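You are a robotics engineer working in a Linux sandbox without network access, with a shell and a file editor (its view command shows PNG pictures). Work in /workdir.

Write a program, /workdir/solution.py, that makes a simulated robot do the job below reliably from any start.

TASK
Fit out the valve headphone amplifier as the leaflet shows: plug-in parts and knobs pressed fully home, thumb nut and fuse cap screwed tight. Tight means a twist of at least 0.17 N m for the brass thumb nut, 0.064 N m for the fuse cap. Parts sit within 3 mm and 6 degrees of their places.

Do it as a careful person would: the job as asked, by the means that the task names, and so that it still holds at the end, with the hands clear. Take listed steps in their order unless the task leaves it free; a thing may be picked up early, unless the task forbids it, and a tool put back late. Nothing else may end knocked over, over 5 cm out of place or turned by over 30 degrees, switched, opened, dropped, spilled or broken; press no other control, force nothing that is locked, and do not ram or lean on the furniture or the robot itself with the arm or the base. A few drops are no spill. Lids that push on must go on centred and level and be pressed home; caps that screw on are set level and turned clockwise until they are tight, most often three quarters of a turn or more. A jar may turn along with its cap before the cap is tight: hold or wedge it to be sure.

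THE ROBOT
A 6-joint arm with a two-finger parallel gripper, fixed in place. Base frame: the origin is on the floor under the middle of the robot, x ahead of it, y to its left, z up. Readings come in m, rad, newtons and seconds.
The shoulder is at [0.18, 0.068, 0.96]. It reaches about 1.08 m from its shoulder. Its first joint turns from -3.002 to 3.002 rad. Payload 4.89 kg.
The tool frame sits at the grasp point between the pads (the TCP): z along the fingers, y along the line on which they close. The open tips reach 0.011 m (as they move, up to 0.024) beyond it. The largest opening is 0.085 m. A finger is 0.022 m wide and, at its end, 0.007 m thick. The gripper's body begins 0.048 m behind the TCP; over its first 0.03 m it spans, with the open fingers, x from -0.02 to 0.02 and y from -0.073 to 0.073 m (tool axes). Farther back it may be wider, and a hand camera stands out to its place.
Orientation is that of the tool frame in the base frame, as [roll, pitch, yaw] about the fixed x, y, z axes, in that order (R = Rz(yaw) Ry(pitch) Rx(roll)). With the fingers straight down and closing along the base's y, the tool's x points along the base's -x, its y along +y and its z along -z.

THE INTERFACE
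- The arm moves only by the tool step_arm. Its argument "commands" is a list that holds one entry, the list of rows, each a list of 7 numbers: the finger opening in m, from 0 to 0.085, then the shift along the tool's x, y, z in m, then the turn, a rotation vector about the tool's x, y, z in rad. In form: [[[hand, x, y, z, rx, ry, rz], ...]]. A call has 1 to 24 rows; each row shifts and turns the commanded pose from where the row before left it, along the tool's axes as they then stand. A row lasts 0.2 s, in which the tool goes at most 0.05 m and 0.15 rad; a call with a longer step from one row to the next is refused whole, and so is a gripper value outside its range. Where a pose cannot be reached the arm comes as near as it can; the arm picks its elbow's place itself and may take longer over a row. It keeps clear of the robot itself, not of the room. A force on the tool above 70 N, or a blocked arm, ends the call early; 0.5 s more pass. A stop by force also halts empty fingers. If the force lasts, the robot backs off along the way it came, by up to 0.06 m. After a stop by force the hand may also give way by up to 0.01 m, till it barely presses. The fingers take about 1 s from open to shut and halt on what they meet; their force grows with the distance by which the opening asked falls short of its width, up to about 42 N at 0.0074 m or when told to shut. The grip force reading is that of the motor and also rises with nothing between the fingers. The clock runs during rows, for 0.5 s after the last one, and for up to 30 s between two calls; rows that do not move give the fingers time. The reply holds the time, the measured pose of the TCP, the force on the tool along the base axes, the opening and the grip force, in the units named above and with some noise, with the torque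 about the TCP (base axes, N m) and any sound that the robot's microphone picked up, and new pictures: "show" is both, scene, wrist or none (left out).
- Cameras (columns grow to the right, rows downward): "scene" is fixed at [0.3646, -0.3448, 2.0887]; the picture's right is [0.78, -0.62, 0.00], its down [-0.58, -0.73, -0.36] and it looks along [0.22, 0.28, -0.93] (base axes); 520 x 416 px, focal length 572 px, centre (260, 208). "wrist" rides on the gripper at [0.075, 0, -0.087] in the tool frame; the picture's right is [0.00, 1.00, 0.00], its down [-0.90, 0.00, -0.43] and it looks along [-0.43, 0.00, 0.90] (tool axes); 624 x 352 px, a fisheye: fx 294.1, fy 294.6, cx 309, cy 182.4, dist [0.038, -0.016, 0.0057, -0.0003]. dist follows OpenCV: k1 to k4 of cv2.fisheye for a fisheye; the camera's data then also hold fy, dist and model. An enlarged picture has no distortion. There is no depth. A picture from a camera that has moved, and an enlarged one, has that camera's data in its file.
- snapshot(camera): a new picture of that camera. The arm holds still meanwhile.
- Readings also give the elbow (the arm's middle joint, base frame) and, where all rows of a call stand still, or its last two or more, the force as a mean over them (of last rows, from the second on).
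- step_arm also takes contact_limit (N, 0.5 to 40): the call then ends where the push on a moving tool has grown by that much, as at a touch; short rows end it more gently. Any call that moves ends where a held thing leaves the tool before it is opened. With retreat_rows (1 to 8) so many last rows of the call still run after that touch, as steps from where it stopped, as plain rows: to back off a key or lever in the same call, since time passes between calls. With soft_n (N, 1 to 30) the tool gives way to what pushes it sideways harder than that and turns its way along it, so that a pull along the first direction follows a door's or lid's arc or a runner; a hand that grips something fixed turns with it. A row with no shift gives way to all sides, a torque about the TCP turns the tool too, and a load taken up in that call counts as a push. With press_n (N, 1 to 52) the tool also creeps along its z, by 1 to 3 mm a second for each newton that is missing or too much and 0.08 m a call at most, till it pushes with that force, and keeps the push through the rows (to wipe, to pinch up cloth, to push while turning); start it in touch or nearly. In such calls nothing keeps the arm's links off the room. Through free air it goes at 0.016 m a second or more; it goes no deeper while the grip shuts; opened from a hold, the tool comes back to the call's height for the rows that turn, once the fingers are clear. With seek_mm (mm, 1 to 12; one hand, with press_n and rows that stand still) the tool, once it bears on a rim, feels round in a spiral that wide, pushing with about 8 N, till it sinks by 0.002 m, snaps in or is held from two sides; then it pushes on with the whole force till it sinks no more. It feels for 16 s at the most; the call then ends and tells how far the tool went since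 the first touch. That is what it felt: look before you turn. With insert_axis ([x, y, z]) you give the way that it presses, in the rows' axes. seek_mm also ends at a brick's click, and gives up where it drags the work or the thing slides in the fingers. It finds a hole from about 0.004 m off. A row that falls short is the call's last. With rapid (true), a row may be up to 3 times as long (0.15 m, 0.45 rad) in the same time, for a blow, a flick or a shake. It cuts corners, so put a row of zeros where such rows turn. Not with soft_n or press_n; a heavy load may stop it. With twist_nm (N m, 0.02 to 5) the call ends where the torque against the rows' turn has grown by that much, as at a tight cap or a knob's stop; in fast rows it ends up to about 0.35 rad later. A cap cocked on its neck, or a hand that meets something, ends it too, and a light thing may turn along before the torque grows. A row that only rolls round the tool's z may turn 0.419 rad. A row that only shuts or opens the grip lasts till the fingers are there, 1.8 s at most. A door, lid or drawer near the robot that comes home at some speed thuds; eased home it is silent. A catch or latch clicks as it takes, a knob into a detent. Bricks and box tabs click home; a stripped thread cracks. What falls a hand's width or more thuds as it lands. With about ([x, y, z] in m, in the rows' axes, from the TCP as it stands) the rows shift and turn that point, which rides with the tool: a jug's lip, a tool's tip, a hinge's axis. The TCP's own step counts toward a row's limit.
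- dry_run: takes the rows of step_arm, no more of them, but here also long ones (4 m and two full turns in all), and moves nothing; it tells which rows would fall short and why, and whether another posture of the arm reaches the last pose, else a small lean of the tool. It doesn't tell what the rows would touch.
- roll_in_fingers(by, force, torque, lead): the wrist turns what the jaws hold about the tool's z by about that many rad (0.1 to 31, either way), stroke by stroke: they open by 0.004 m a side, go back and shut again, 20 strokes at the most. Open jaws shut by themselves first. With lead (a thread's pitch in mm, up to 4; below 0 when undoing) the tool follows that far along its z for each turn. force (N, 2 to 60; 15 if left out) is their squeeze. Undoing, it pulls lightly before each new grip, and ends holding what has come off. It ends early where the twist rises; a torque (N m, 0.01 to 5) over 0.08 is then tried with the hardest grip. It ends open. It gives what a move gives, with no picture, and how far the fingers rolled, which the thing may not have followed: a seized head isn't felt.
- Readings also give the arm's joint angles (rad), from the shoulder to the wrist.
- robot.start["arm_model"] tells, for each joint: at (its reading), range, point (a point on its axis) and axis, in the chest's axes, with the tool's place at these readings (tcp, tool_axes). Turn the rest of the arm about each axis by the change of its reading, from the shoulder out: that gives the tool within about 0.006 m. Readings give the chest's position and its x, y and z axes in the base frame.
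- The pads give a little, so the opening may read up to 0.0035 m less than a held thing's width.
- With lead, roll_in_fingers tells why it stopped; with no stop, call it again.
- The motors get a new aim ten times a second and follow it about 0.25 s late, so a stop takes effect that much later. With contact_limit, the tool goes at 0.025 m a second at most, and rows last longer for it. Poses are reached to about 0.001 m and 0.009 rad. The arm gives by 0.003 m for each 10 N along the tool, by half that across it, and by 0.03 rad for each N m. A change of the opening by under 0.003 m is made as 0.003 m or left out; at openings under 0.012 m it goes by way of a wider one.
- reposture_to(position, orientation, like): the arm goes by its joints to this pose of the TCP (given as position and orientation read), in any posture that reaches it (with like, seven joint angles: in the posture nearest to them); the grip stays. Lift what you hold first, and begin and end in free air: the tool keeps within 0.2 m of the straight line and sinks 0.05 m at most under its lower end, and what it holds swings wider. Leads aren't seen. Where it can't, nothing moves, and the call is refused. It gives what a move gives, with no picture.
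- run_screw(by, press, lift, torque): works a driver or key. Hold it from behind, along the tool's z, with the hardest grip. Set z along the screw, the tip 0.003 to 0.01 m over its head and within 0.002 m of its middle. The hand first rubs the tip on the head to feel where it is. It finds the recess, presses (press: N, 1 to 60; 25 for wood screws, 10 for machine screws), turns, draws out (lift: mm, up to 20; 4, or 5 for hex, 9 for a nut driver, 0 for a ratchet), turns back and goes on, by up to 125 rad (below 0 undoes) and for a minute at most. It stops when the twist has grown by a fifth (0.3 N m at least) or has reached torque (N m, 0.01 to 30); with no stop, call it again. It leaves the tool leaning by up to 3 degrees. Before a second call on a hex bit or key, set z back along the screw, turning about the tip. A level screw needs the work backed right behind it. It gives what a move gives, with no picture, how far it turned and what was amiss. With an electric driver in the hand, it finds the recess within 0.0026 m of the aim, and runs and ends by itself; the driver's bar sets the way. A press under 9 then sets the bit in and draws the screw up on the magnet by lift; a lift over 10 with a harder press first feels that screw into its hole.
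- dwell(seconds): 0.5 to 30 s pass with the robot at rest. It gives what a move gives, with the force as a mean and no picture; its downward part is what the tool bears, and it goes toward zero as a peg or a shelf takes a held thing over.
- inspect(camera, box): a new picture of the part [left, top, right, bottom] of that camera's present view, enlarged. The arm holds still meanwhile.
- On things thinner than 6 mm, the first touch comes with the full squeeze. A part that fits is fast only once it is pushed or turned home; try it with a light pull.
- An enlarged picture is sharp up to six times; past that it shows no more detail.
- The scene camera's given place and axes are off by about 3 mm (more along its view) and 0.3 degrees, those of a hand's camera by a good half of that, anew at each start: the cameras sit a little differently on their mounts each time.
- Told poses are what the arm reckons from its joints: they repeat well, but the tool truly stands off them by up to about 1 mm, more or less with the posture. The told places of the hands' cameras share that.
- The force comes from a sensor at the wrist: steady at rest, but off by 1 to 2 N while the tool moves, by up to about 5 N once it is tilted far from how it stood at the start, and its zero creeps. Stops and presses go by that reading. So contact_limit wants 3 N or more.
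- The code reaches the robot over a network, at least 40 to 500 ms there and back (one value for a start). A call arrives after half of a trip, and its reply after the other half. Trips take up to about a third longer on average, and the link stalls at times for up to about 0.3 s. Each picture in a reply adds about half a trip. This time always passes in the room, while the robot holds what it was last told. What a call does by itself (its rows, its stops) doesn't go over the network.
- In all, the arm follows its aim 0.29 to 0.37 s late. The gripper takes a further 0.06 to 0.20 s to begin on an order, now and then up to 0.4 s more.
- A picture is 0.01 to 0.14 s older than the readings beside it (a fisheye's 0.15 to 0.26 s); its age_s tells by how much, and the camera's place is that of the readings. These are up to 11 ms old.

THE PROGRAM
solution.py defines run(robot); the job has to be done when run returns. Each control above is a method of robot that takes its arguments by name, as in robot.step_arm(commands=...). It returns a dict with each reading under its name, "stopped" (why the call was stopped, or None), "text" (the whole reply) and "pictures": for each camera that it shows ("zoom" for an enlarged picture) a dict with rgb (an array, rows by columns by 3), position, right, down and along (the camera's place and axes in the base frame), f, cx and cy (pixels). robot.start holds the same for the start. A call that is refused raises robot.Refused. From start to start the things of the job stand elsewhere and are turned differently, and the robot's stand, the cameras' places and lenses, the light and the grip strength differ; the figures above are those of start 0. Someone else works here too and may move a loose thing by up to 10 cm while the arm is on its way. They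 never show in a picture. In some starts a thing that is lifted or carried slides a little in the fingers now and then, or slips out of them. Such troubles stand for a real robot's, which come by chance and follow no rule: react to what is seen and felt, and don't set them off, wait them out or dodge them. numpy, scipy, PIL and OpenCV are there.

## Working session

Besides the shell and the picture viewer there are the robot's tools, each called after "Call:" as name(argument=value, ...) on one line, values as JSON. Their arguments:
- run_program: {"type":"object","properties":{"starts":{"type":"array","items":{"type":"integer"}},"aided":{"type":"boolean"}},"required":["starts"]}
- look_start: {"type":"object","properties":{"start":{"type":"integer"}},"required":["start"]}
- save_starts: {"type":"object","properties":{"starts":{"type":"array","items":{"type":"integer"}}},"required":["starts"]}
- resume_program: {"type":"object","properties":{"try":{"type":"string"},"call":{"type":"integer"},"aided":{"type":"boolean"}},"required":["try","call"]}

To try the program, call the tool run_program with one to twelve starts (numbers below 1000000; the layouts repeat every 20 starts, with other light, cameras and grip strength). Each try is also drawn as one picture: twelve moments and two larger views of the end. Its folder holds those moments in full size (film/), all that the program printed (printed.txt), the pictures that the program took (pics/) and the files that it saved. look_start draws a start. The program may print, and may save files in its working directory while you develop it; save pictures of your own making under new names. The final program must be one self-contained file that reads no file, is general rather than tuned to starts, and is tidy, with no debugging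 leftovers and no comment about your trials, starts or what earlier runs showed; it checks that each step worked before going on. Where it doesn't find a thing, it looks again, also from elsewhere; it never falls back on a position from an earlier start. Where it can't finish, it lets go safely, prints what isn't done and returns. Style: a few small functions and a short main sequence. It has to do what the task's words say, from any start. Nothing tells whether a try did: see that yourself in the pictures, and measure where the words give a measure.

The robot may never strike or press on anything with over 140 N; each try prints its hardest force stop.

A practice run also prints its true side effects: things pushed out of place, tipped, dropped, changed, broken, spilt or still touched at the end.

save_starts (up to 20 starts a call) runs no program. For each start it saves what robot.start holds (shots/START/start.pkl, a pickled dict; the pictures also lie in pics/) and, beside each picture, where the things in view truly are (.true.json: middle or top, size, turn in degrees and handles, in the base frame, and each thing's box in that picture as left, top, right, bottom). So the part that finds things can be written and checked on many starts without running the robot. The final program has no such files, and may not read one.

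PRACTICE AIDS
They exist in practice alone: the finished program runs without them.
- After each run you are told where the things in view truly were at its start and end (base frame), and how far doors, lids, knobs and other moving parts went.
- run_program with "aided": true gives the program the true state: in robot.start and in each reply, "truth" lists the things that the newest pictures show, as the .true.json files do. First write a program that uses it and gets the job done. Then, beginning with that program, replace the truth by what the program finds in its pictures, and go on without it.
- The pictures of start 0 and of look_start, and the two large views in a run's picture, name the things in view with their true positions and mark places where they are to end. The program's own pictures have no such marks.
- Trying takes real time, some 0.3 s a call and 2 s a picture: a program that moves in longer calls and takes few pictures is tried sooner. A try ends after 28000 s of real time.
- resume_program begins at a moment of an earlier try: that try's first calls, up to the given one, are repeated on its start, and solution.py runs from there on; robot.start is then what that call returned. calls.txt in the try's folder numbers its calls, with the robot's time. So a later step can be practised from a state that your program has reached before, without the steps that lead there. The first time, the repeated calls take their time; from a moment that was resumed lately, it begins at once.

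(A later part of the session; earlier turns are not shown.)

```bash
cd /workdir; cat src/b_vision.py src/c_arm.py
```

```text
# ---------------------------------------------------------------- pictures

# hue in degrees and its tolerance; ranges of saturation and of brightness against the picture's median
COLOURS = {
    "any": (0, 999, 0.0, 1.0, 0.0, 9.0),
    "vivid": (0, 999, 0.6, 1.0, 0.25, 9.0),
    "leaf": (125, 40, 0.3, 1.0, 0.1, 9.0),
    "black": (0, 999, 0.0, 1.0, 0.0, 0.7),
    "white": (0, 999, 0.0, 0.3, 0.8, 9.0),
    "steel": (0, 999, 0.0, 0.45, 0.2, 9.0),
    "cream": (42, 40, 0.05, 0.4, 0.9, 9.0),
    "green": (130, 55, 0.08, 0.4, 0.15, 0.9),
    "blue": (228, 18, 0.35, 1.0, 0.2, 9.0),
    "red": (2, 10, 0.5, 1.0, 0.2, 9.0),
    "copper": (23, 6, 0.45, 1.0, 0.2, 9.0),
    "brown": (24, 14, 0.3, 1.0, 0.1, 1.2),
    "wood": (32, 9, 0.4, 0.8, 0.3, 9.0),
    "brass": (42, 10, 0.5, 1.0, 0.2, 9.0),
}
UNSEEN = 0.2
LEVEL = (20, 20, 0, 0, 0, 0.3)


class View:
    """An enlarged picture of the hand camera."""

    def __init__(self, picture, tool, mount, opening):
        self.tool, self.mount, self.hand = tool, mount, gripper(opening, tool)
        self.f, self.middle = picture["f"], np.array([picture["cx"], picture["cy"]]) - 0.5
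        self.rgb = cv2.GaussianBlur(picture["rgb"].astype(np.float32), (0, 0), 1.0)
        self.size = np.array(self.rgb.shape[1::-1])

    @property
    def eye(self):
        return (self.tool @ self.mount)[:3, 3]

    def pixels(self, points):
        seen = put(inv(self.tool @ self.mount), points)
        return self.middle + self.f * seen[..., :2] / np.maximum(seen[..., 2:], 1)

    def normals(self, points, ways):
        return unit(self.pixels(points + 0.1 * ways) - self.pixels(points)) @ [[0, -1], [1, 0]]

    def directions(self, points, ways):
        return np.round(heading(self.normals(points, ways).T) * 8 / np.pi).astype(int) % 8

    def shows(self, points, border=0):
        return (np.abs(self.pixels(points) - self.size / 2) < self.size / 2 - border).all(-1)

    @cached_property
    def edges(self):
        """For eight directions, how clearly an edge across that direction passes by each pixel."""
        tone = np.log(self.rgb + 25)
        dx, dy = (cv2.Sobel(tone, -1, *order, scale=1 / 8) for order in ((1, 0), (0, 1)))
        xx, xy, yy = (dx * dx).sum(2), (dx * dy).sum(2), (dy * dy).sum(2)
        normal, clear = np.arctan2(2 * xy, xx - yy) / 2, (xx + yy) / (xx + yy + 0.025 ** 2)
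        return np.array([cv2.dilate(clear * np.cos(normal - k * np.pi / 8) ** 8, np.ones((3, 3))) for k in range(8)])

    @cached_property
    def colours(self):
        """For each colour, how well each pixel agrees with it."""
        hue, saturation, value = cv2.split(cv2.cvtColor(self.rgb, cv2.COLOR_RGB2HSV))
        value = np.log((value + 1) / np.median(value))
        maps = {}
        for name, (centre, slack, pale, rich, dark, bright) in COLOURS.items():
            off = [np.maximum(np.abs((hue - centre + 180) % 360 - 180) / slack - 1, 0) * 2,
                   (saturation - np.clip(saturation, pale, rich)) / 0.1,
                   (value - np.clip(value, np.log(dark + 0.01), np.log(bright))) / 0.25]
            maps[name] = np.exp(-np.square(off).sum(0))
        return maps

    def sample(self, maps, layers, points):
        """The mean of the maps at the points' pixels; what lies outside the picture counts little."""
        pixels = self.pixels(points).round().astype(int)
        inside = np.clip(pixels, 0, self.size - 1)
        return np.where((inside == pixels).all(-1), maps[layers, inside[..., 1], inside[..., 0]], UNSEEN).mean(-1)

    def agreement(self, body, others=()):
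        """The share of the body's outline, as far as it is in view, that has an edge in the picture."""
        points, ways = body.outline(self.eye, [self.hand, *others])
        points, ways = points[self.shows(points, 2)], ways[self.shows(points, 2)]
        return self.sample(self.edges, self.directions(points, ways), points) if len(points) > 8 else 0.0

    def search(self, body, reach=3, others=()):
        """Slides the body level, by up to reach, to where it looks most like the picture: score and body."""
        if reach > 4:
            score, body = self.slide(body, reach, [], near(others, body.place, reach + 30))
            if not score:
                return score, body
        return self.slide(body, min(reach, 4), [self.hand, *others], [])

    def slide(self, body, reach, hiding, blocking):
        points, ways = (thinned(v, 250) for v in body.outline(self.eye, hiding))
        patches = body.patches(self.eye, hiding)
        step = 3 * norm(body.place - self.eye) / self.f
        ticks = step * np.arange(-int(reach / step), int(reach / step) + 1)
        shifts = np.stack(np.meshgrid(ticks, ticks, [0]), -1).reshape(-1, 3)
        shifts = shifts[norm(shifts, axis=1) <= reach]
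        for other in blocking:
            shifts = shifts[other.distance(body.middle + shifts).min(1) > 0.7 * body.half[0].min()]
        if not (len(points) and len(shifts) and patches):
            return 0.0, body
        colour = np.prod([self.sample(self.colours[name][None], 0, spots + shifts[:, None]) ** (1 / len(patches))
                          for name, spots in patches.items()], axis=0)
        likely = np.argsort(-colour)[:600]
        scores = colour[likely] * self.sample(self.edges, self.directions(points, ways), points + shifts[likely, None])
        score = np.average([scores.max(), UNSEEN], weights=[len(points), 12])
        return score, body.at(frame(shifts[likely[scores.argmax()]]) @ body.pose)

    def marks(self, body, span, others):
        """Outline points with the edge found within span of each: point, pixel and pixel normal per mm."""
        scale = self.f / norm(body.place - self.eye)
        steps = np.arange(-int(2 * span * scale) - 6, int(2 * span * scale) + 7) / 2
        points, ways = body.outline(self.eye, [self.hand, *others])
        inside = self.shows(points, steps[-1] + 1)
        points, normals = points[inside], self.normals(points[inside], ways[inside])
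        if not len(points):
            return points, normals, normals
        grid = (self.pixels(points)[:, None] + steps[:, None] * normals[:, None]).astype(np.float32)
        profile = cv2.remap(self.rgb, grid[..., 0], grid[..., 1], cv2.INTER_LINEAR)
        slope, steps = norm(profile[:, 2:] - profile[:, :-2], axis=2), steps[1:-1]
        peak = (slope * np.exp(-(steps / steps[-1]) ** 2))[:, 1:-1].argmax(1) + 1
        for _ in range(3):
            before, top, after = (slope[np.arange(len(peak)), peak + k] for k in (-1, 0, 1))
            peak = np.clip(peak + (after > top) - (before > top), 1, len(steps) - 2)
        found = (top >= np.maximum(before, after)) & (top > 3)
        offset = steps[peak] + (before - after) / np.minimum(before - 2 * top + after, -1e-6) / 4
        return points[found], (self.pixels(points) + offset[:, None] * normals)[found], normals[found] / scale


def best_match(views, guesses, reach, others=()):
    """The score and the body that the pictures bear out best, within reach of one of the guesses."""
    matches = [view.search(guess, reach, others) for view, guess in product(views, guesses)
               if view.shows(guess.middle, -reach * view.f / norm(guess.place - view.eye))]
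    return max(matches, key=lambda match: match[0], default=(0.0, None))


def fit(views, body, leeway=LEVEL, basis=None, others=(), spans=(3, 1.5, 0.7), mount_leeway=(0,) * 6):
    """Moves the body, and the camera on its mount, till the outline lies on the pictures' edges.

    A leeway tells how far each of the three shifts and turns is expected to go, along the axes of basis.
    """
    basis = frame(body.place) if basis is None else basis
    spread, mount = np.r_[leeway, mount_leeway].astype(float), views[0].mount
    free = np.flatnonzero(spread)

    def moved(x):
        change = np.zeros(12)
        change[free] = x * spread[free]
        for view in views:
            view.mount = mount @ frame(change[6:9], change[9:])
        return basis @ frame(change[:3], change[3:6]) @ inv(basis) @ body.pose

    def misfit(x, pose, marks):
        step = moved(x) @ inv(pose)
        gaps = [((view.pixels(put(step, points)) - pixels) * normals).sum(1)
                for view, (points, pixels, normals) in zip(views, marks)]
        return np.concatenate([*gaps, 0.1 * x])

    x = np.zeros(len(free))
    for span in spans:
        pose = moved(x)
        marks = [view.marks(body.at(pose), span, others) for view in views]
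        x = least_squares(misfit, x, args=(pose, marks), loss="cauchy", f_scale=span / 3, max_nfev=15).x
    return body.at(moved(x))


# ---------------------------------------------------------------- the arm

SHOULDER = np.array([60.0, 0.0, 960.0])
CAMERA = frame((75, 0, -87), (0, -0.4449, 0)) @ frame(turn=np.pi / 2 * UP)
WIDE_OPEN = 85.0
LAST_JOINT = 2.95


def finger_reach(opening):
    """How far the finger tips stand beyond the tool's origin."""
    return np.interp(opening, [12, 30, 42, 56, 70, 85], [24.3, 23.6, 22.5, 20.2, 16.5, 11])


def gripper(opening, pose=np.eye(4)):
    tip, gap = finger_reach(opening), opening / 2
    solids = [box(20, 26, -100, -48), box(20, 42, -100, -75), can(38, -150, -100),
              box(12, 17, -130, -83, x=-42), box(16, 16, -115, -89, x=80), box(20, 12, -115, -100, x=50)]
    for side in (-1, 1):
        solids += [box(11, 3.5, tip - 37.5, tip, y=side * (gap + 3.5)),
                   box(7, 3.5, tip - 45, tip - 6.5, y=side * (gap + 10)),
                   box(14, 16, tip - 60, tip - 38, y=side * (gap + 16)),
                   box(19, 18 + gap / 8, -92, tip - 60, y=side * (44 + gap / 8))]
    return Body(solids, pose)


def wrist_axes(place, axis):
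    """The middle of the wrist and the axes of its first two joints, for a tool along axis."""
    middle = place - 242 * axis
    out = middle - SHOULDER
    pan = heading(out) - np.arcsin(134 / max(134, norm(out[:2])))
    side = np.array([-np.sin(pan), np.cos(pan), 0])
    return middle, side, unit(np.cross(axis, side))


def posture(tool):
    """The reach that is left over, the last joint's angle and the wrist joints' places."""
    x, axis = tool[:3, 0], tool[:3, 2]
    middle, side, link = wrist_axes(tool[:3, 3], axis)
    second = middle - 100 * link
    roll = np.arctan2(np.cross(x, link) @ axis, -x @ link)
    return 817 - norm(second - 134 * side - SHOULDER), roll, np.array([middle, second, second - 127 * side])


def path(start, end, step):
    """Tool poses along a straight line, turning so that the last joint stays within its range."""
    rolls = posture(start)[1], posture(end)[1]

    def between(share):
        mixed = start + share * (end - start)
        place, axis = mixed[:3, 3], unit(mixed[:3, 2])
        x = -put(frame(turn=axis * np.interp(share, (0, 1), rolls)), wrist_axes(place, axis)[2])
        return np.vstack([np.c_[x, np.cross(axis, x), axis, place], (0, 0, 0, 1)])

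    count = int(norm(end[:3, 3] - start[:3, 3]) / step) + 1
    while True:
        poses = [between(k / count) for k in range(count + 1)]
        if all(norm(turn_of(inv(a) @ b)) < 0.14 for a, b in zip(poses, poses[1:])):
            return poses
        count += 1 + count // 5


class Arm:
    def __init__(self, robot):
        self.robot, self.hand, self.mount = robot, WIDE_OPEN, CAMERA
        self.aim, self.heard = None, ""
        self.read(robot.start)

    def read(self, reply):
        """Takes in a reply. The commanded pose lies within a motor step of the measured one."""
        self.reply, self.opening = reply, 1000 * reply["grip_width"]
        self.heard += str(reply.get("heard", ""))
        turn = Rotation.from_euler("xyz", reply["orientation"]).as_rotvec()
        self.tool = frame(1000 * np.array(reply["position"]), turn)
        lead = np.eye(4) if self.aim is None else inv(self.tool) @ self.aim
        self.aim = self.tool @ frame(np.clip(lead[:3, 3], -0.6, 0.6), np.clip(turn_of(lead), -0.005, 0.005))

    @property
    def place(self):
        return self.tool[:3, 3]

    def send(self, poses, **options):
        """Runs through the poses, the first being the present one. False if it was stopped."""
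        steps = [inv(a) @ b for a, b in zip(poses, poses[1:])]
        rows = [[self.hand / 1000, *(s[:3, 3] / 1000).tolist(), *turn_of(s).tolist()] for s in steps]
        for k in range(0, len(rows), 24):
            self.aim = poses[min(k + 24, len(rows))]
            self.read(self.robot.step_arm(commands=[rows[k:k + 24]], **options))
            if self.reply["stopped"]:
                return False
        return True

    def hold(self, rows, **options):
        return self.send([self.aim] * (rows + 1), **options)

    def grip(self, opening):
        self.hand = min(opening, WIDE_OPEN)
        self.hold(3)

    def move(self, *goals, step=45, **options):
        poses = [self.aim]
        for goal in goals:
            poses += path(poses[-1], goal, step)[1:] + [goal]
        return self.send(poses, **options)

    def picture(self, point, half):
        """An enlarged picture of what lies within half of the point."""
        seen = put(inv(self.tool @ self.mount), point)
        middle = (309, 182) + 296 * np.arctan2(norm(seen[:2]), seen[2]) * unit(seen[:2])
        size = max(296 * np.arctan2(half, norm(seen)), 45)
        middle = np.clip(middle, (20, 20), (604, 332))
        corners = np.clip(np.r_[middle - size, middle + size], 0, (624, 352) * 2)
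        reply = self.robot.inspect(camera="wrist", box=corners.round().astype(int).tolist())
        return View(reply["pictures"]["zoom"], self.tool, self.mount, self.opening)

    def view(self, point, half, distance, swing=0.0):
        """Takes the camera above the point, as upright as the reach allows, for a picture."""
        for tilt in np.arange(0, 0.8, 0.1):
            tool = pointing_down(heading(point) + swing, tilt * np.cos(swing))
            tool[:3, 3] = point - put(tool @ CAMERA, (0, -0.17 * distance, distance))
            if posture(tool)[0] > 15:
                break
        self.move(tool)
        return self.picture(point, half)
```

```bash
cd /workdir; cat src/d_things.py src/e_bench.py
```

```text
# ---------------------------------------------------------------- the things

DECK, RACK_TOP = 50.0, 34.0


def both(solid):
    """A solid and its mirror image across the middle of the chassis."""
    return [solid, solid._replace(centre=np.multiply(solid.centre, (-1, 1, 1)))]


def pins(radius, length, spots):
    return [can(radius, -length, 0, "any", x, y) for x, y in spots]


def square(half):
    return list(product((-half, half), repeat=2))


CHASSIS = [box(128, 90, 0, DECK, "cream"), *both(box(5.7, 89.5, 0, DECK, "brown", 133.7)),
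           *both(can(17.9, DECK, 64.6, "cream", 100, 55)), *both(can(13.4, DECK, 64.6, "cream", 108, -8)),
           *both(can(13.4, DECK, 64.6, "black", 52, -2)), *both(can(2.9, 53, 66.3, "steel", 62, -62)),
           can(6.8, DECK, 71.8, "black", 0, -14), can(8.6, DECK, 83, "steel", 0, -64),
           box(24.6, 24.6, DECK, 80, "black", 0, 50), box(15.8, 20.5, 80, 93, "brass", 0, 50),
           can(2.8, 93, 113.2, "steel", 0, 50)]
RACK = [box(113, 22, 0, RACK_TOP, "wood")]
SHEET = [box(160, 205, -0.1, 0.1, "white", 160)]
STAND = [box(170, 220, -300, 10, None, 160)]
# the table, and the neighbours' places on either side
SURROUNDINGS = [box(600, 900, -50, 0), box(500, 200, 0, 190, y=-580), box(500, 200, 0, 190, y=595)]

# grip: width between the fingers; depth: how far the finger tips go below the top;
# slot: where it stands in a rack, if it comes in one; places: where it belongs on the chassis;
# turns: how many ways round it fits; entry: how far above its place it first meets the chassis;
# rest: how far above its place it comes to rest unpushed; push: the most force that the grip may give it;
# thread: its pitch and the torque to tighten it with
Kind = namedtuple("Kind", "name solids grip depth slot places turns entry rest push thread", defaults=[None])
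ANY_WAY = 24
LEAFLET = [
    Kind("transformer cover", [box(28, 28, 0, 52.5, "green"), disc(3.5, 52.5, "black")],
         56, 25, None, [(0, 50, DECK)], 4, 45, 0, 10),
    Kind("thumb nut", [can(12.2, 5, 14, "brass"), can(7, 0, 5), disc(3.5, 14, "brass")],
         25, 11, None, [(0, 50, 103)], ANY_WAY, 11, 6, 8, (1.0, 0.22)),
    Kind("fuse", [can(2.9, 0, 32, "steel")],
         6.3, 8, (-92, 0, 22), [(0, -14, 51)], ANY_WAY, 21, 0, 8),
    Kind("fuse cap", [can(11, 0, 23.7, "red")],
         22, 14, None, [(0, -14, 64)], ANY_WAY, 19, 4, 8, (2.0, 0.1)),
    Kind("capacitor", [can(12.4, 0, 45.4, "blue"), disc(9.5, 46.5, "white"), *pins(1.2, 12, [(-6, 0), (6, 0)])],
         25, 22, (-35, 0, RACK_TOP), [(-52, -2, 65), (52, -2, 65)], 2, 12, 7, 30),
    Kind("small valve", [can(11.4, 0, 14.5, "black"), can(10.4, 14.5, 46), ball(10.4, 46.3, "steel"),
                         *pins(1, 11, square(4.2))],
         21, 26, (23, 0, RACK_TOP), [(-108, -8, 65), (108, -8, 65)], 4, 11, 7, 30),
    Kind("valve screen", [can(15.4, 0, 75.8, "copper"), disc(7, 75.8, "black")],
         31.4, 22, None, [(-108, -8, DECK), (108, -8, DECK)], ANY_WAY, 72, 0, 10),
    Kind("large valve", [can(16.3, 0, 25, "brown"), can(15.5, 25, 80), ball(15.5, 80, "steel"),
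                         *pins(1.4, 13, square(5.8))],
         31, 34, (83, 0, RACK_TOP), [(-100, 55, 65), (100, 55, 65)], 4, 13, 7, 30),
    Kind("knob", [can(12.8, 0, 18.2, "black"), disc(9, 18.2, "white")],
         26, 14, None, [(-62, -62, 54), (62, -62, 54)], ANY_WAY, 13, 7, 14),
    Kind("jack adapter", [can(5.9, 0, 22.3, "vivid"), disc(5.9, 22.3, "any"), disc(1.7, 22.4, "any"),
                          can(3.2, -30, 0, "vivid")],
         12, 16, (-92, 0, RACK_TOP), [(0, -64, 82)], ANY_WAY, 31, 7, 38),
]


# ---------------------------------------------------------------- the bench

LIKELY = 0.38
SURVEY = [(-110, 240), (120, 240), (120, 0), (120, -240), (-110, -240), (-110, 0)]
TILES = list(product(range(-200, 201, 100), range(-300, 301, 100), [0]))


def find_furniture(arm):
    """The chassis and the racks to its left and right, looked for where the scene camera points."""
    scene = arm.robot.start["pictures"]["scene"]
    eye, ray = 1000 * np.array(scene["position"]), np.array(scene["along"])
    middle = eye + ray * (TABLE - eye[2]) / ray[2]
    for ahead, swing in ((40, 0), (-60, 0.6), (120, -0.6)):
        spot = frame(middle, heading(middle) * UP) @ frame((ahead, 0, 0))
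        view = arm.view(spot[:3, 3], 480, 600, swing)
        score, chassis = best_match([view], Body(CHASSIS, spot).turned(np.radians(range(0, 360, 5))), 260)
        beside = [Body(RACK, frame(chassis.place, heading(chassis.place) * UP) @ frame((0, y, 0))) for y in (215, -215)]
        racks = [best_match([view], rack.turned(np.radians(range(-40, 41, 4))), 130, [chassis]) for rack in beside]
        if min(score, racks[0][0], racks[1][0]) > LIKELY:
            return view, *(fit([view], body, spans=(10, 5, 3)) for body in (chassis, racks[0][1], racks[1][1]))
    raise Trouble("the chassis and its racks are not to be seen")


def clutter(view, known):
    """Posts that stand for the strongly coloured things which the known bodies do not account for."""
    spots = np.stack(np.meshgrid(*[np.arange(-200, 200, 8)] * 2, [TABLE + 30]), -1).reshape(-1, 3) + view.eye * (1, 1, 0)
    spots = spots[view.shows(spots, 3)]
    colourful = np.maximum(view.colours["vivid"], view.colours["leaf"])
    spots = spots[view.sample(colourful[None], 0, spots[:, None]) > 0.8]
    ground = view.eye + (spots - view.eye) * (view.eye[2] - TABLE) / (view.eye[2] - TABLE - 30)
    spots = spots[in_sight(view.eye, ground, [view.hand, *known], shrink=-8)]
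    return [Body([can(5, -30, 30)], frame(spot)) for spot in spots]


class Bench:
    """What stands where. The bench's frame lies between the racks, with x away from the robot."""

    def __init__(self, arm):
        self.arm, self.fitted = arm, []
        overview, self.chassis, *self.racks = find_furniture(arm)
        left, right = (rack.place for rack in self.racks)
        self.pose = frame((left + right) / 2, (heading(left - right) - np.pi / 2) * UP)
        sheet = overview.search(Body(SHEET, self.pose @ frame((150, 0, 5), (0, -np.pi / 3, 0))), 110)[1]
        self.surroundings = [Body(STAND, sheet.pose), Body(SURROUNDINGS, self.pose)]
        views = self.look_round()
        close = [arm.view(self.chassis.place + 55 * UP, 165, 220, swing) for swing in (-1.5, 1.5)]
        self.chassis = fit(views + close, self.chassis, spans=(6, 3, 1.5, 1, 0.7),
                           mount_leeway=(2, 2, 3, 0.004, 0.004, 0.004))
        arm.mount = views[0].mount
        self.take_stock(views)

    @property
    def furniture(self):
        return [self.chassis, *self.racks, *self.fitted]

    def things(self, but=None):
        return [body for body in self.furniture + self.loose if body is not but]

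    def obstacles(self, but=None):
        return self.things(but) + self.surroundings + self.clutter

    def look_round(self, swing=0.0):
        return [self.arm.view(put(self.pose, (x, y, 0)), 170, 380, swing) for x, y in SURVEY]

    def take_stock(self, views):
        """Finds the parts that are not fitted yet, the big ones first."""
        self.racks = [fit(views, rack, others=[self.chassis]) for rack in self.racks]
        self.loose = []
        for kind in sorted(LEAFLET, key=lambda kind: -kind.grip):
            for _ in range(len(kind.places) - sum(part.kind is kind for part in self.fitted)):
                score, part = self.find(kind, views)
                LOG.note("found", name=kind.name, score=score, pose=part and part.pose)  # DEV
                if score > LIKELY:
                    self.loose.append(part)
        known = self.things() + self.surroundings[:1]
        self.clutter = [post for view in views for post in clutter(view, known)
                        if self.surroundings[1].distance(post.place[None]).min() > 0]

    def find(self, kind, views):
        """The best match for a part that stands as supplied, or else lies on its side."""
        part, others = Body(kind.solids, np.eye(4), kind), self.things()
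        if kind.slot:
            guesses = [part.at(rack.pose @ frame(kind.slot, np.pi / 2 * UP)) for rack in self.racks]
            standing = best_match(views, guesses, 5, others)
        else:
            turns = [0] if kind.turns == ANY_WAY else np.radians(range(0, 90, 10))
            guesses = [guess for tile in TILES for guess in part.at(self.pose @ frame(tile)).turned(turns)]
            standing = best_match(views, guesses, 72, others)
        if standing[0] > LIKELY:
            return standing
        return max(standing, self.find_lying(part, views), key=lambda match: match[0])

    def find_lying(self, part, views):
        lying = frame(part.half[0, 0] * UP, (0, np.pi / 2, 0)) @ frame(-part.centre[0])
        spots = [self.pose @ frame(tile) for tile in TILES]
        spots += [rack.pose @ frame((x, 0, RACK_TOP)) for rack in self.racks for x in (-80, 0, 80)]
        spots += [self.chassis.pose @ frame((x, y, DECK)) for x in (-90, 0, 90) for y in (-45, 45)]
        others = self.things()
        rough = [best_match(views, part.at(spot @ lying).turned(np.radians(range(0, 180, 45))), 72, others) for spot in spots]
        rough = [guess for _, guess in sorted(rough, key=lambda match: -match[0])[:3]]
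        return best_match(views, [guess for body in rough for guess in body.turned(np.radians(range(0, 360, 10)))], 15, others)
```

```bash
cd /workdir; cat src/f_plan.py src/g_work.py; cat dev/logger.py dev/rv.py dev/sm.py dev/logs.py
```

```text
# ---------------------------------------------------------------- planning

ROLLS = np.arange(ANY_WAY) * 2 * np.pi / ANY_WAY
PITCHES = np.radians([0, 7, -7, 14, -14, 21, -21, 30, -30, 40, -40, 50, -50, 60, -60])
SLACK = 12

# grasp: the tool's pose in the part's frame; target: the pose that the part is to have
Plan = namedtuple("Plan", "cost part grasp target")


def raised(pose, height):
    return frame(height * UP) @ pose


def grasp_on(part, roll, pitch):
    """A tool pose in the part's frame, with the pads round its upper end and clear of what it lies on."""
    kind = part.kind
    corner = 4 * np.cos(pitch) + 11 * abs(np.sin(pitch))
    grasp = (frame((part.top - kind.depth + corner) * UP) @ pointing_down(roll, pitch)
             @ frame((4 - finger_reach(kind.grip)) * UP))
    if not part.upright:
        below = 4 * abs(np.sin(pitch)) + 11 * np.cos(pitch) + 1.5 - part.half[0, 0]
        grasp = frame(max(below, 0) * part.pose[2, :3]) @ grasp
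    return grasp


def awkwardness(tool, hand, bodies):
    """How ill a tool pose suits the arm and how near the hand, given as points, comes to the bodies."""
    spare, roll, wrist = posture(raised(tool, 50))
    if spare < 0 or abs(roll) > LAST_JOINT - 0.1 or tool[2, 2] > -0.45:
        return np.inf
    points, wrist = put(tool, hand), wrist - 50 * UP
    gaps = [np.minimum(body.distance(points).min(0), body.distance(wrist).min(0) - 65) for body in bodies]
    return 100 * np.exp(-np.concatenate(gaps) / 3).sum() + 30 * np.exp(-spare / 20) + 0.3 * roll ** 2


def plan(bench, part, target, pitches=PITCHES):
    """The grasp that best suits both the part's present pose and its target."""
    kind = part.kind
    hand = gripper(kind.grip + SLACK).cloud(10)
    here, there = (near(bench.obstacles(but=part), pose[:3, 3], 260) for pose in (part.pose, target))
    rolls = ROLLS + (0 if part.upright else heading(part.pose[2]))
    level = rolls[::ANY_WAY // 4] if not part.curved[0, 0] else rolls if part.upright else rolls[::ANY_WAY // 2]
    best = Plan(np.inf, part, None, None)
    for pitch in pitches:
        lean = 150 * pitch ** 2
        if lean > best.cost:
            break
        leaving = {}
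        for k in np.flatnonzero(np.isin(rolls, level)):
            grasp = grasp_on(part, rolls[k], pitch)
            taking = lean + awkwardness(part.pose @ grasp, hand, here)
            for turn in range(0, ANY_WAY, ANY_WAY // kind.turns) if taking < best.cost else ():
                turned, way = target @ frame(turn=ROLLS[turn] * UP), (k + turn) % ANY_WAY
                if way not in leaving:
                    leaving[way] = awkwardness(turned @ grasp, hand, there)
                if taking + leaving[way] < best.cost:
                    best = Plan(taking + leaving[way], part, grasp, turned)
    return best


# ---------------------------------------------------------------- handling

def travel(bench, goal, load=None):
    """Takes the tool up, across and down to the goal, just high enough to clear everything."""
    arm, bodies = bench.arm, bench.obstacles()
    points = gripper(max(arm.hand, arm.opening)).cloud(10)
    points = np.vstack([points, load.cloud(8)]) if load else points
    for height in np.arange(TABLE + 110, TABLE + 360, 15):
        start, end = (raised(pose, max(0, height - pose[2, 3])) for pose in (arm.aim, goal))
        if all(body.distance(put(pose, points)).min() > 14
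               for pose in path(start, end, 20) for body in near(bodies, pose[:3, 3], 170)):
            break
    if not arm.move(start, end, goal):
        raise Trouble("the way is blocked")


def check_hold(arm, kind):
    if abs(arm.opening - kind.grip) > 2.5:
        raise Trouble("it is not in the fingers")


def pick(bench, part, grasp):
    """Measures the part from close by, grips and lifts it. Gives the part as held, in the tool's frame."""
    arm, kind, others = bench.arm, part.kind, bench.things(but=part)
    arm.hand = kind.grip + SLACK
    travel(bench, raised(part.pose @ grasp, kind.depth + 35))
    view = arm.picture(put(part.pose, part.top / 2 * UP), part.top / 2 + 35)
    seen = view.search(part, 4, others)[1]
    is_round = part.upright and part.curved[0, 0]
    seen = fit([view], seen, (20, 20, 0, 0, 0, 0 if is_round else 0.3), frame(seen.middle), others)
    LOG.note("pick", name=kind.name, score=view.agreement(seen, others), was=part.pose, seen=seen.pose, mount=arm.mount)  # DEV
    if view.agreement(seen, others) < 0.5:
        raise Trouble("it is not where it was")
    part.pose = seen.pose
    LOG.note("fitted", pose=part.pose)  # DEV
    arm.move(raised(part.pose @ grasp, kind.depth + 8))
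    if not arm.move(part.pose @ grasp, contact_limit=6):
        raise Trouble("the fingers met something")
    arm.grip(0)
    check_hold(arm, kind)
    held = part.at(inv(arm.tool) @ part.pose)
    held.pose[1, 3] = 0
    bench.loose.remove(part)
    arm.move(raised(arm.aim, kind.entry + 15 if kind.slot else 20), step=10)
    check_hold(arm, kind)
    return held


def in_hand(arm, held):
    """Looks how far the part has slid down between the fingers."""
    part = held.at(arm.tool @ held.pose)
    view = arm.picture(put(part.pose, (part.top / 2 - 5) * UP), part.top / 2 + 30)
    basis = frame(part.place, heading(arm.tool[:3, 1]) * UP)
    tries = [fit([view], part.at(raised(part.pose, -slid)), (1, 0, 5, 0, 0, 0), basis, spans=(2, 1, 0.6))
             for slid in range(0, held.kind.depth, 3)]
    seen = max(tries, key=view.agreement)
    LOG.note("hand", name=held.kind.name, score=view.agreement(part), after=view.agreement(seen), held=held.pose, seen=inv(arm.tool) @ seen.pose)  # DEV
    return held.at(inv(arm.tool) @ raised(part.pose, seen.place[2] - part.place[2]))


def recheck_chassis(bench, point, load):
    """Measures the chassis again from close by. Gives the change of its pose."""
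    view, others = bench.arm.picture(point, 100), [load, *bench.things(but=bench.chassis)]
    seen = fit([view], bench.chassis, (3, 3, 0, 0, 0, 0.01), frame(point), others)
    score = view.agreement(seen, others)
    LOG.note("chassis", score=score, was=bench.chassis.pose, seen=seen.pose, point=point)  # DEV
    if score < LIKELY:
        raise Trouble("the chassis is not where it was")
    change = seen.pose @ inv(bench.chassis.pose)
    for body in (bench.chassis, *bench.fitted):
        body.pose = change @ body.pose
    return change


def seat(arm, kind, home):
    """Lowers the held part into its place, feeling for the way in, and pushes it."""
    down = (-home[2, :3]).tolist()
    arm.move(raised(home, kind.entry + 4))
    arm.move(raised(home, -2), step=2.5, contact_limit=4)
    LOG.note("touch", gap=arm.place[2] - home[2, 3])  # DEV
    if arm.place[2] - home[2, 3] > kind.rest + 1.5:
        arm.hold(3, press_n=min(kind.push, 14), seek_mm=3, insert_axis=down)
    if kind.push > 10:
        arm.hold(10, press_n=kind.push, insert_axis=down)
    arm.hold(5, press_n=2, insert_axis=down)
    LOG.note("seat", name=kind.name, off=arm.place - home[:3, 3], heard=arm.heard)  # DEV


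def thumb(arm, part):
    """Presses on the part's top with the shut finger tips."""
    top = arm.aim.copy()
    lowest = put(top, [(x, 0, finger_reach(0)) for x in (-11, 0, 11)])
    top[:3, 3] += put(part.pose, part.top * UP) - (*lowest[1, :2], lowest[:, 2].min())
    down = (-top[2, :3]).tolist()
    arm.grip(0)
    arm.move(raised(top, part.kind.entry + 3))
    arm.hold(25, press_n=36, insert_axis=down)
    arm.hold(5, press_n=2, insert_axis=down)
    LOG.note("thumb", off=arm.place - top[:3, 3], heard=arm.heard)  # DEV
    arm.move(raised(top, 35), step=20)
    arm.grip(part.kind.grip + SLACK)


def tighten(arm, kind):
    pitch, torque = kind.thread
    for _ in range(4):
        arm.read(arm.robot.roll_in_fingers(by=31, force=30, torque=torque, lead=pitch))
        if "torque asked for" in (arm.reply["stopped"] or ""):
            return
    raise Trouble("it does not tighten")


def install(bench, held, target):
    arm, kind = bench.arm, held.kind
    travel(bench, raised(target @ inv(held.pose), kind.entry + 20), held)
    check_hold(arm, kind)
    held = in_hand(arm, held)
    target = recheck_chassis(bench, target[:3, 3], held.at(arm.tool @ held.pose)) @ target
    arm.heard = ""
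    seat(arm, kind, target @ inv(held.pose))
    if kind.thread:
        tighten(arm, kind)
    arm.grip(kind.grip + SLACK)
    arm.move(raised(arm.aim, kind.depth + 35), step=20)
    part, others = held.at(target), bench.things()
    if kind.push > 10 and "snap" not in arm.heard:
        thumb(arm, part)
    view = arm.picture(put(target, part.top / 2 * UP), part.top / 2 + 35)
    seen = fit([view], part, (1, 0, 5, 0, 0, 0), frame(part.place, heading(arm.tool[:3, 1]) * UP), others)
    LOG.note("done", name=kind.name, score=view.agreement(part, others), after=view.agreement(seen, others), pose=target, dz=seen.place[2] - target[2, 3])  # DEV
    bench.fitted.append(part)


def fit_part(bench, kind, place):
    arm = bench.arm
    for attempt in range(2):
        try:
            target = bench.chassis.pose @ frame(place)
            plans = [plan(bench, part, target, [0] if kind.thread else PITCHES) for part in bench.loose if part.kind is kind]
            best = min(plans, key=lambda option: option.cost, default=None)
            if best is None or best.grasp is None:
                raise Trouble("it is not to be found or not to be reached")
            LOG.note("plan", name=kind.name, cost=best.cost, grasp=best.grasp, target=best.target)  # DEV
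            return install(bench, pick(bench, best.part, best.grasp), best.target)
        except Trouble as trouble:
            print(f"{kind.name}: {trouble}")
            LOG.note("trouble", name=kind.name, what=str(trouble))  # DEV
            if arm.hand == 0:
                arm.grip(kind.grip + SLACK)
            arm.move(raised(arm.aim, TABLE + 260 - arm.place[2]))
            arm.hand = WIDE_OPEN
            bench.take_stock(bench.look_round())
    raise Trouble(f"the {kind.name} is not fitted")


def run(robot):
    arm = Arm(robot)
    try:
        bench = Bench(arm)
        for kind in LEAFLET:
            for place in kind.places:
                fit_part(bench, kind, place)
    except Trouble as trouble:
        print(f"Not finished: {trouble}")
    arm.move(raised(arm.aim, 60))


# ---- development only
import pickle as _pickle
np.set_printoptions(precision=2, suppress=True, linewidth=200)
class _Logged:
    def __init__(s, robot):
        s._r = robot; s.start = robot.start; s.Refused = robot.Refused; s.log = [('start', {}, s._slim(robot.start))]
    def _slim(s, r):
        r = dict(r); r['pictures'] = {k: {a: b for a, b in p.items() if a != 'rgb'} for k, p in (r.get('pictures') or {}).items()}
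        return r
    def __getattr__(s, name):
        f = getattr(s._r, name)
        def call(**kw):
            r = f(**kw); s.log.append((name, kw, s._slim(r))); return r
        return call
    def note(s, tag, **kw): s.log.append(('note', tag, kw))
_run = run
def run(robot):
    global LOG
    LOG = _Logged(robot)
    try: _run(LOG)
    finally: _pickle.dump(LOG.log, open('log.pkl', 'wb'))
from logs import *
def events(run):
    """notes with the newest picture before them"""
    d=f'/workdir/runs/{run}'; log=pickle.load(open(d+'/log.pkl','rb')); files=sorted(glob.glob(d+'/pics/*zoom.png'),key=lambda f:int(f.split('/')[-1].split('_')[0])); k=-1; call=-1; shot=None; out=[]; mount=C.CAMERA
    for name,kw,r in log:
        if name=='note':
            mount=r.get('mount',mount); out.append(dict(r,tag=kw,shot=shot,call=call,t=last['t'],mount=mount,last=last)); continue
        call+=1
        if 'position' in r: last=r
        if 'zoom' in r['pictures']:
            k+=1; shot=dict(meta=r['pictures']['zoom'],file=files[k],tool=tool_of(last),opening=1000*last['grip_width'],truth=truth_of(r))
    return out
def load(e):
    s=e['shot']; s['pic']=dict(s['meta'],rgb=np.array(Image.open(s['file']).convert('RGB'))); return s,view(s,e['mount'])
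def calls(run,a=0,b=9999):
    log=[x for x in pickle.load(open(f'/workdir/runs/{run}/log.pkl','rb'))]; c=-1
    for name,kw,r in log:
        if name=='note':
            if a<=c<=b: print('    note',kw,{k:(round(float(v),2) if isinstance(v,float) else v) for k,v in r.items() if not (isinstance(v,np.ndarray) and v.ndim==2)})
            continue
        c+=1
        if a<=c<=b:
            o={k:v for k,v in kw.items() if k not in('commands','camera','insert_axis')}
            if 'position' in r: print(c,name[:4],len(kw['commands'][0]) if 'commands' in kw else '',o,'t',r['t'],1000*np.array(r['position']),'F',r['wrist_force'],'w %.1f'%(1000*r['grip_width']),r.get('heard',''),(r['stopped'] or '')[:150])
            else: print(c,name)
if __name__=='__main__': calls(sys.argv[1],*map(int,sys.argv[2:]))
from rv import *
def truth_near(e,name,p):
    T=[t for t in e['shot']['truth'] if NAMES.get(t['name'],t['name'])==name]
    return min(T,key=lambda t:np.linalg.norm(1000*np.array(t['centre'])-p)) if T else None
def mid(kind,pose):
    b=C.Body(kind.solids,pose); return C.put(pose,[0,0,(b.top+(b.centre-b.half)[:,2].min())/2])
def err(e,kind,pose):
    m=mid(kind,pose); t=truth_near(e,kind.name,m)
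    return 'none' if t is None else '%s/%d'%(','.join('%.0f'%x for x in 1000*np.array(t['centre'])-m+0.01),t['tilt'])
def summary(run):
    print(run); L=''
    for e in events(run):
        g=e['tag']
        if g=='plan': print(L); kind=KIND[e['name']]; L='%3d %-6s p%2.0f'%(e['call'],e['name'][:3]+e['name'][-3:],np.degrees(np.arccos(min(1,-e['grasp'][2,2]))))
        if g=='pick': L+=' see %.2f d%.0f'%(e['score'],np.linalg.norm(e['was'][:3,3]-e['seen'][:3,3]))
        if g=='fitted': L+=' T(%s)'%err(e,kind,e['pose'])
        if g=='hand':
            d=e['seen']@np.linalg.inv(e['held']); L+=' hand %.2f>%.2f y%.1f z%.1f T(%s)'%(e['score'],e['after'],*(e['seen']-e['held'])[[1,2],3],err(e,kind,e['shot']['tool']@e['held']))
        if g=='chassis':
            d=e['seen']@np.linalg.inv(e['was']); L+=' ch %.2f %.1f,%.1f,%.1f'%(e['score'],*(C.put(d,e['point'])-e['point'])[:2],np.degrees(C.turn_of(d)[2]))
        if g=='touch': L+=' gap %.1f'%e['gap']
        if g in('seat','thumb'): L+=' '+g+' %.1f,%.1f,%.1f '%tuple(e['off'])+e['heard']
        if g=='done': L+=' done %.2f>%.2f dz%.1f'%(e['score'],e['after'],e['dz'])
        if g=='trouble': L+=' !!'+e['what']
    print(L)
if __name__=='__main__':
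    for r in sys.argv[1:]: summary(r)
import pickle,glob,sys,numpy as np,cv2
sys.path.insert(0,'/workdir'); from mont import mont
from PIL import Image
from scipy.spatial.transform import Rotation
np.set_printoptions(precision=2,suppress=True,linewidth=200)
def tool_of(r):
    T=np.eye(4); T[:3,:3]=Rotation.from_euler('xyz',r['orientation']).as_matrix(); T[:3,3]=1000*np.array(r['position']); return T
def truth_of(r):
    T=r.get('truth') or []
    return T if isinstance(T,list) else T['things']
def shots(run):
    """list of dicts: pic, tool, opening, truth, call, note"""
    d=f'/workdir/runs/{run}'; log=pickle.load(open(d+'/log.pkl','rb')); files=sorted(glob.glob(d+'/pics/*zoom.png'),key=lambda f:int(f.split('/')[-1].split('_')[0])); out=[]; k=0; call=-1
    for name,kw,r in log:
        if name=='note':
            if out: out[-1].setdefault('notes',[]).append((kw,r))
            continue
        call+=1
        if 'position' in r: last=r
        if 'zoom' in r['pictures']:
            p=dict(r['pictures']['zoom']); p['rgb']=np.array(Image.open(files[k]).convert('RGB')); 
            out.append(dict(pic=p,tool=tool_of(last),opening=1000*last['grip_width'],truth=truth_of(r),call=call,file=files[k],t=last['t'])); k+=1
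    return out
def old(run):
    out=[]
    for t,e in pickle.load(open(f'/workdir/runs/{run}/log.pkl','rb')):
        if 'pic' in e and 'dist' not in e['pic']:
            T=np.eye(4); T[:3,:3]=e['R']; T[:3,3]=e['p']*1000
            out.append(dict(pic=e['pic'],tool=T,opening=1000*e['w'],truth=e.get('truth'),tag=t))
    return out
sys.path.insert(0,'/tmp')
import core as C
NAMES={'brass thumb nut':'thumb nut','control knob':'knob'}
KIND={k.name:k for k in C.LEAFLET}
def view(s,mount=None): return C.View(s['pic'],s['tool'],C.CAMERA if mount is None else mount,s['opening'])
def body_of(t):
    n=NAMES.get(t['name'],t['name']); c=1000*np.array(t['centre'])
    if n=='amplifier chassis': return C.Body(C.CHASSIS,C.frame([c[0],c[1],740],np.radians(t['yaw'])*C.UP))
    if n not in KIND or t['tilt']>5: return None
    b=C.Body(KIND[n].solids,np.eye(4),KIND[n]); mid=((b.centre+b.half)[:,2].max()+(b.centre-b.half)[:,2].min())/2
    return b.at(C.frame(c-mid*C.UP,np.radians(t['yaw'])*C.UP))
def draw(s,v,bodies,others=(),im=None,col=(0,255,0)):
    im=s['pic']['rgb'].copy() if im is None else im
    for b in bodies:
        P,_=b.outline(v.eye,[v.hand,*others])
        for p in v.pixels(P):
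            if abs(p).max()<2000: cv2.circle(im,tuple((p*16).round().astype(int).tolist()),14,col,-1,cv2.LINE_AA,4)
    return im
RUNS10=[f'010_start{k}' for k in (20,21,22,23,25,26,27,28,30,31,33,35)]
```

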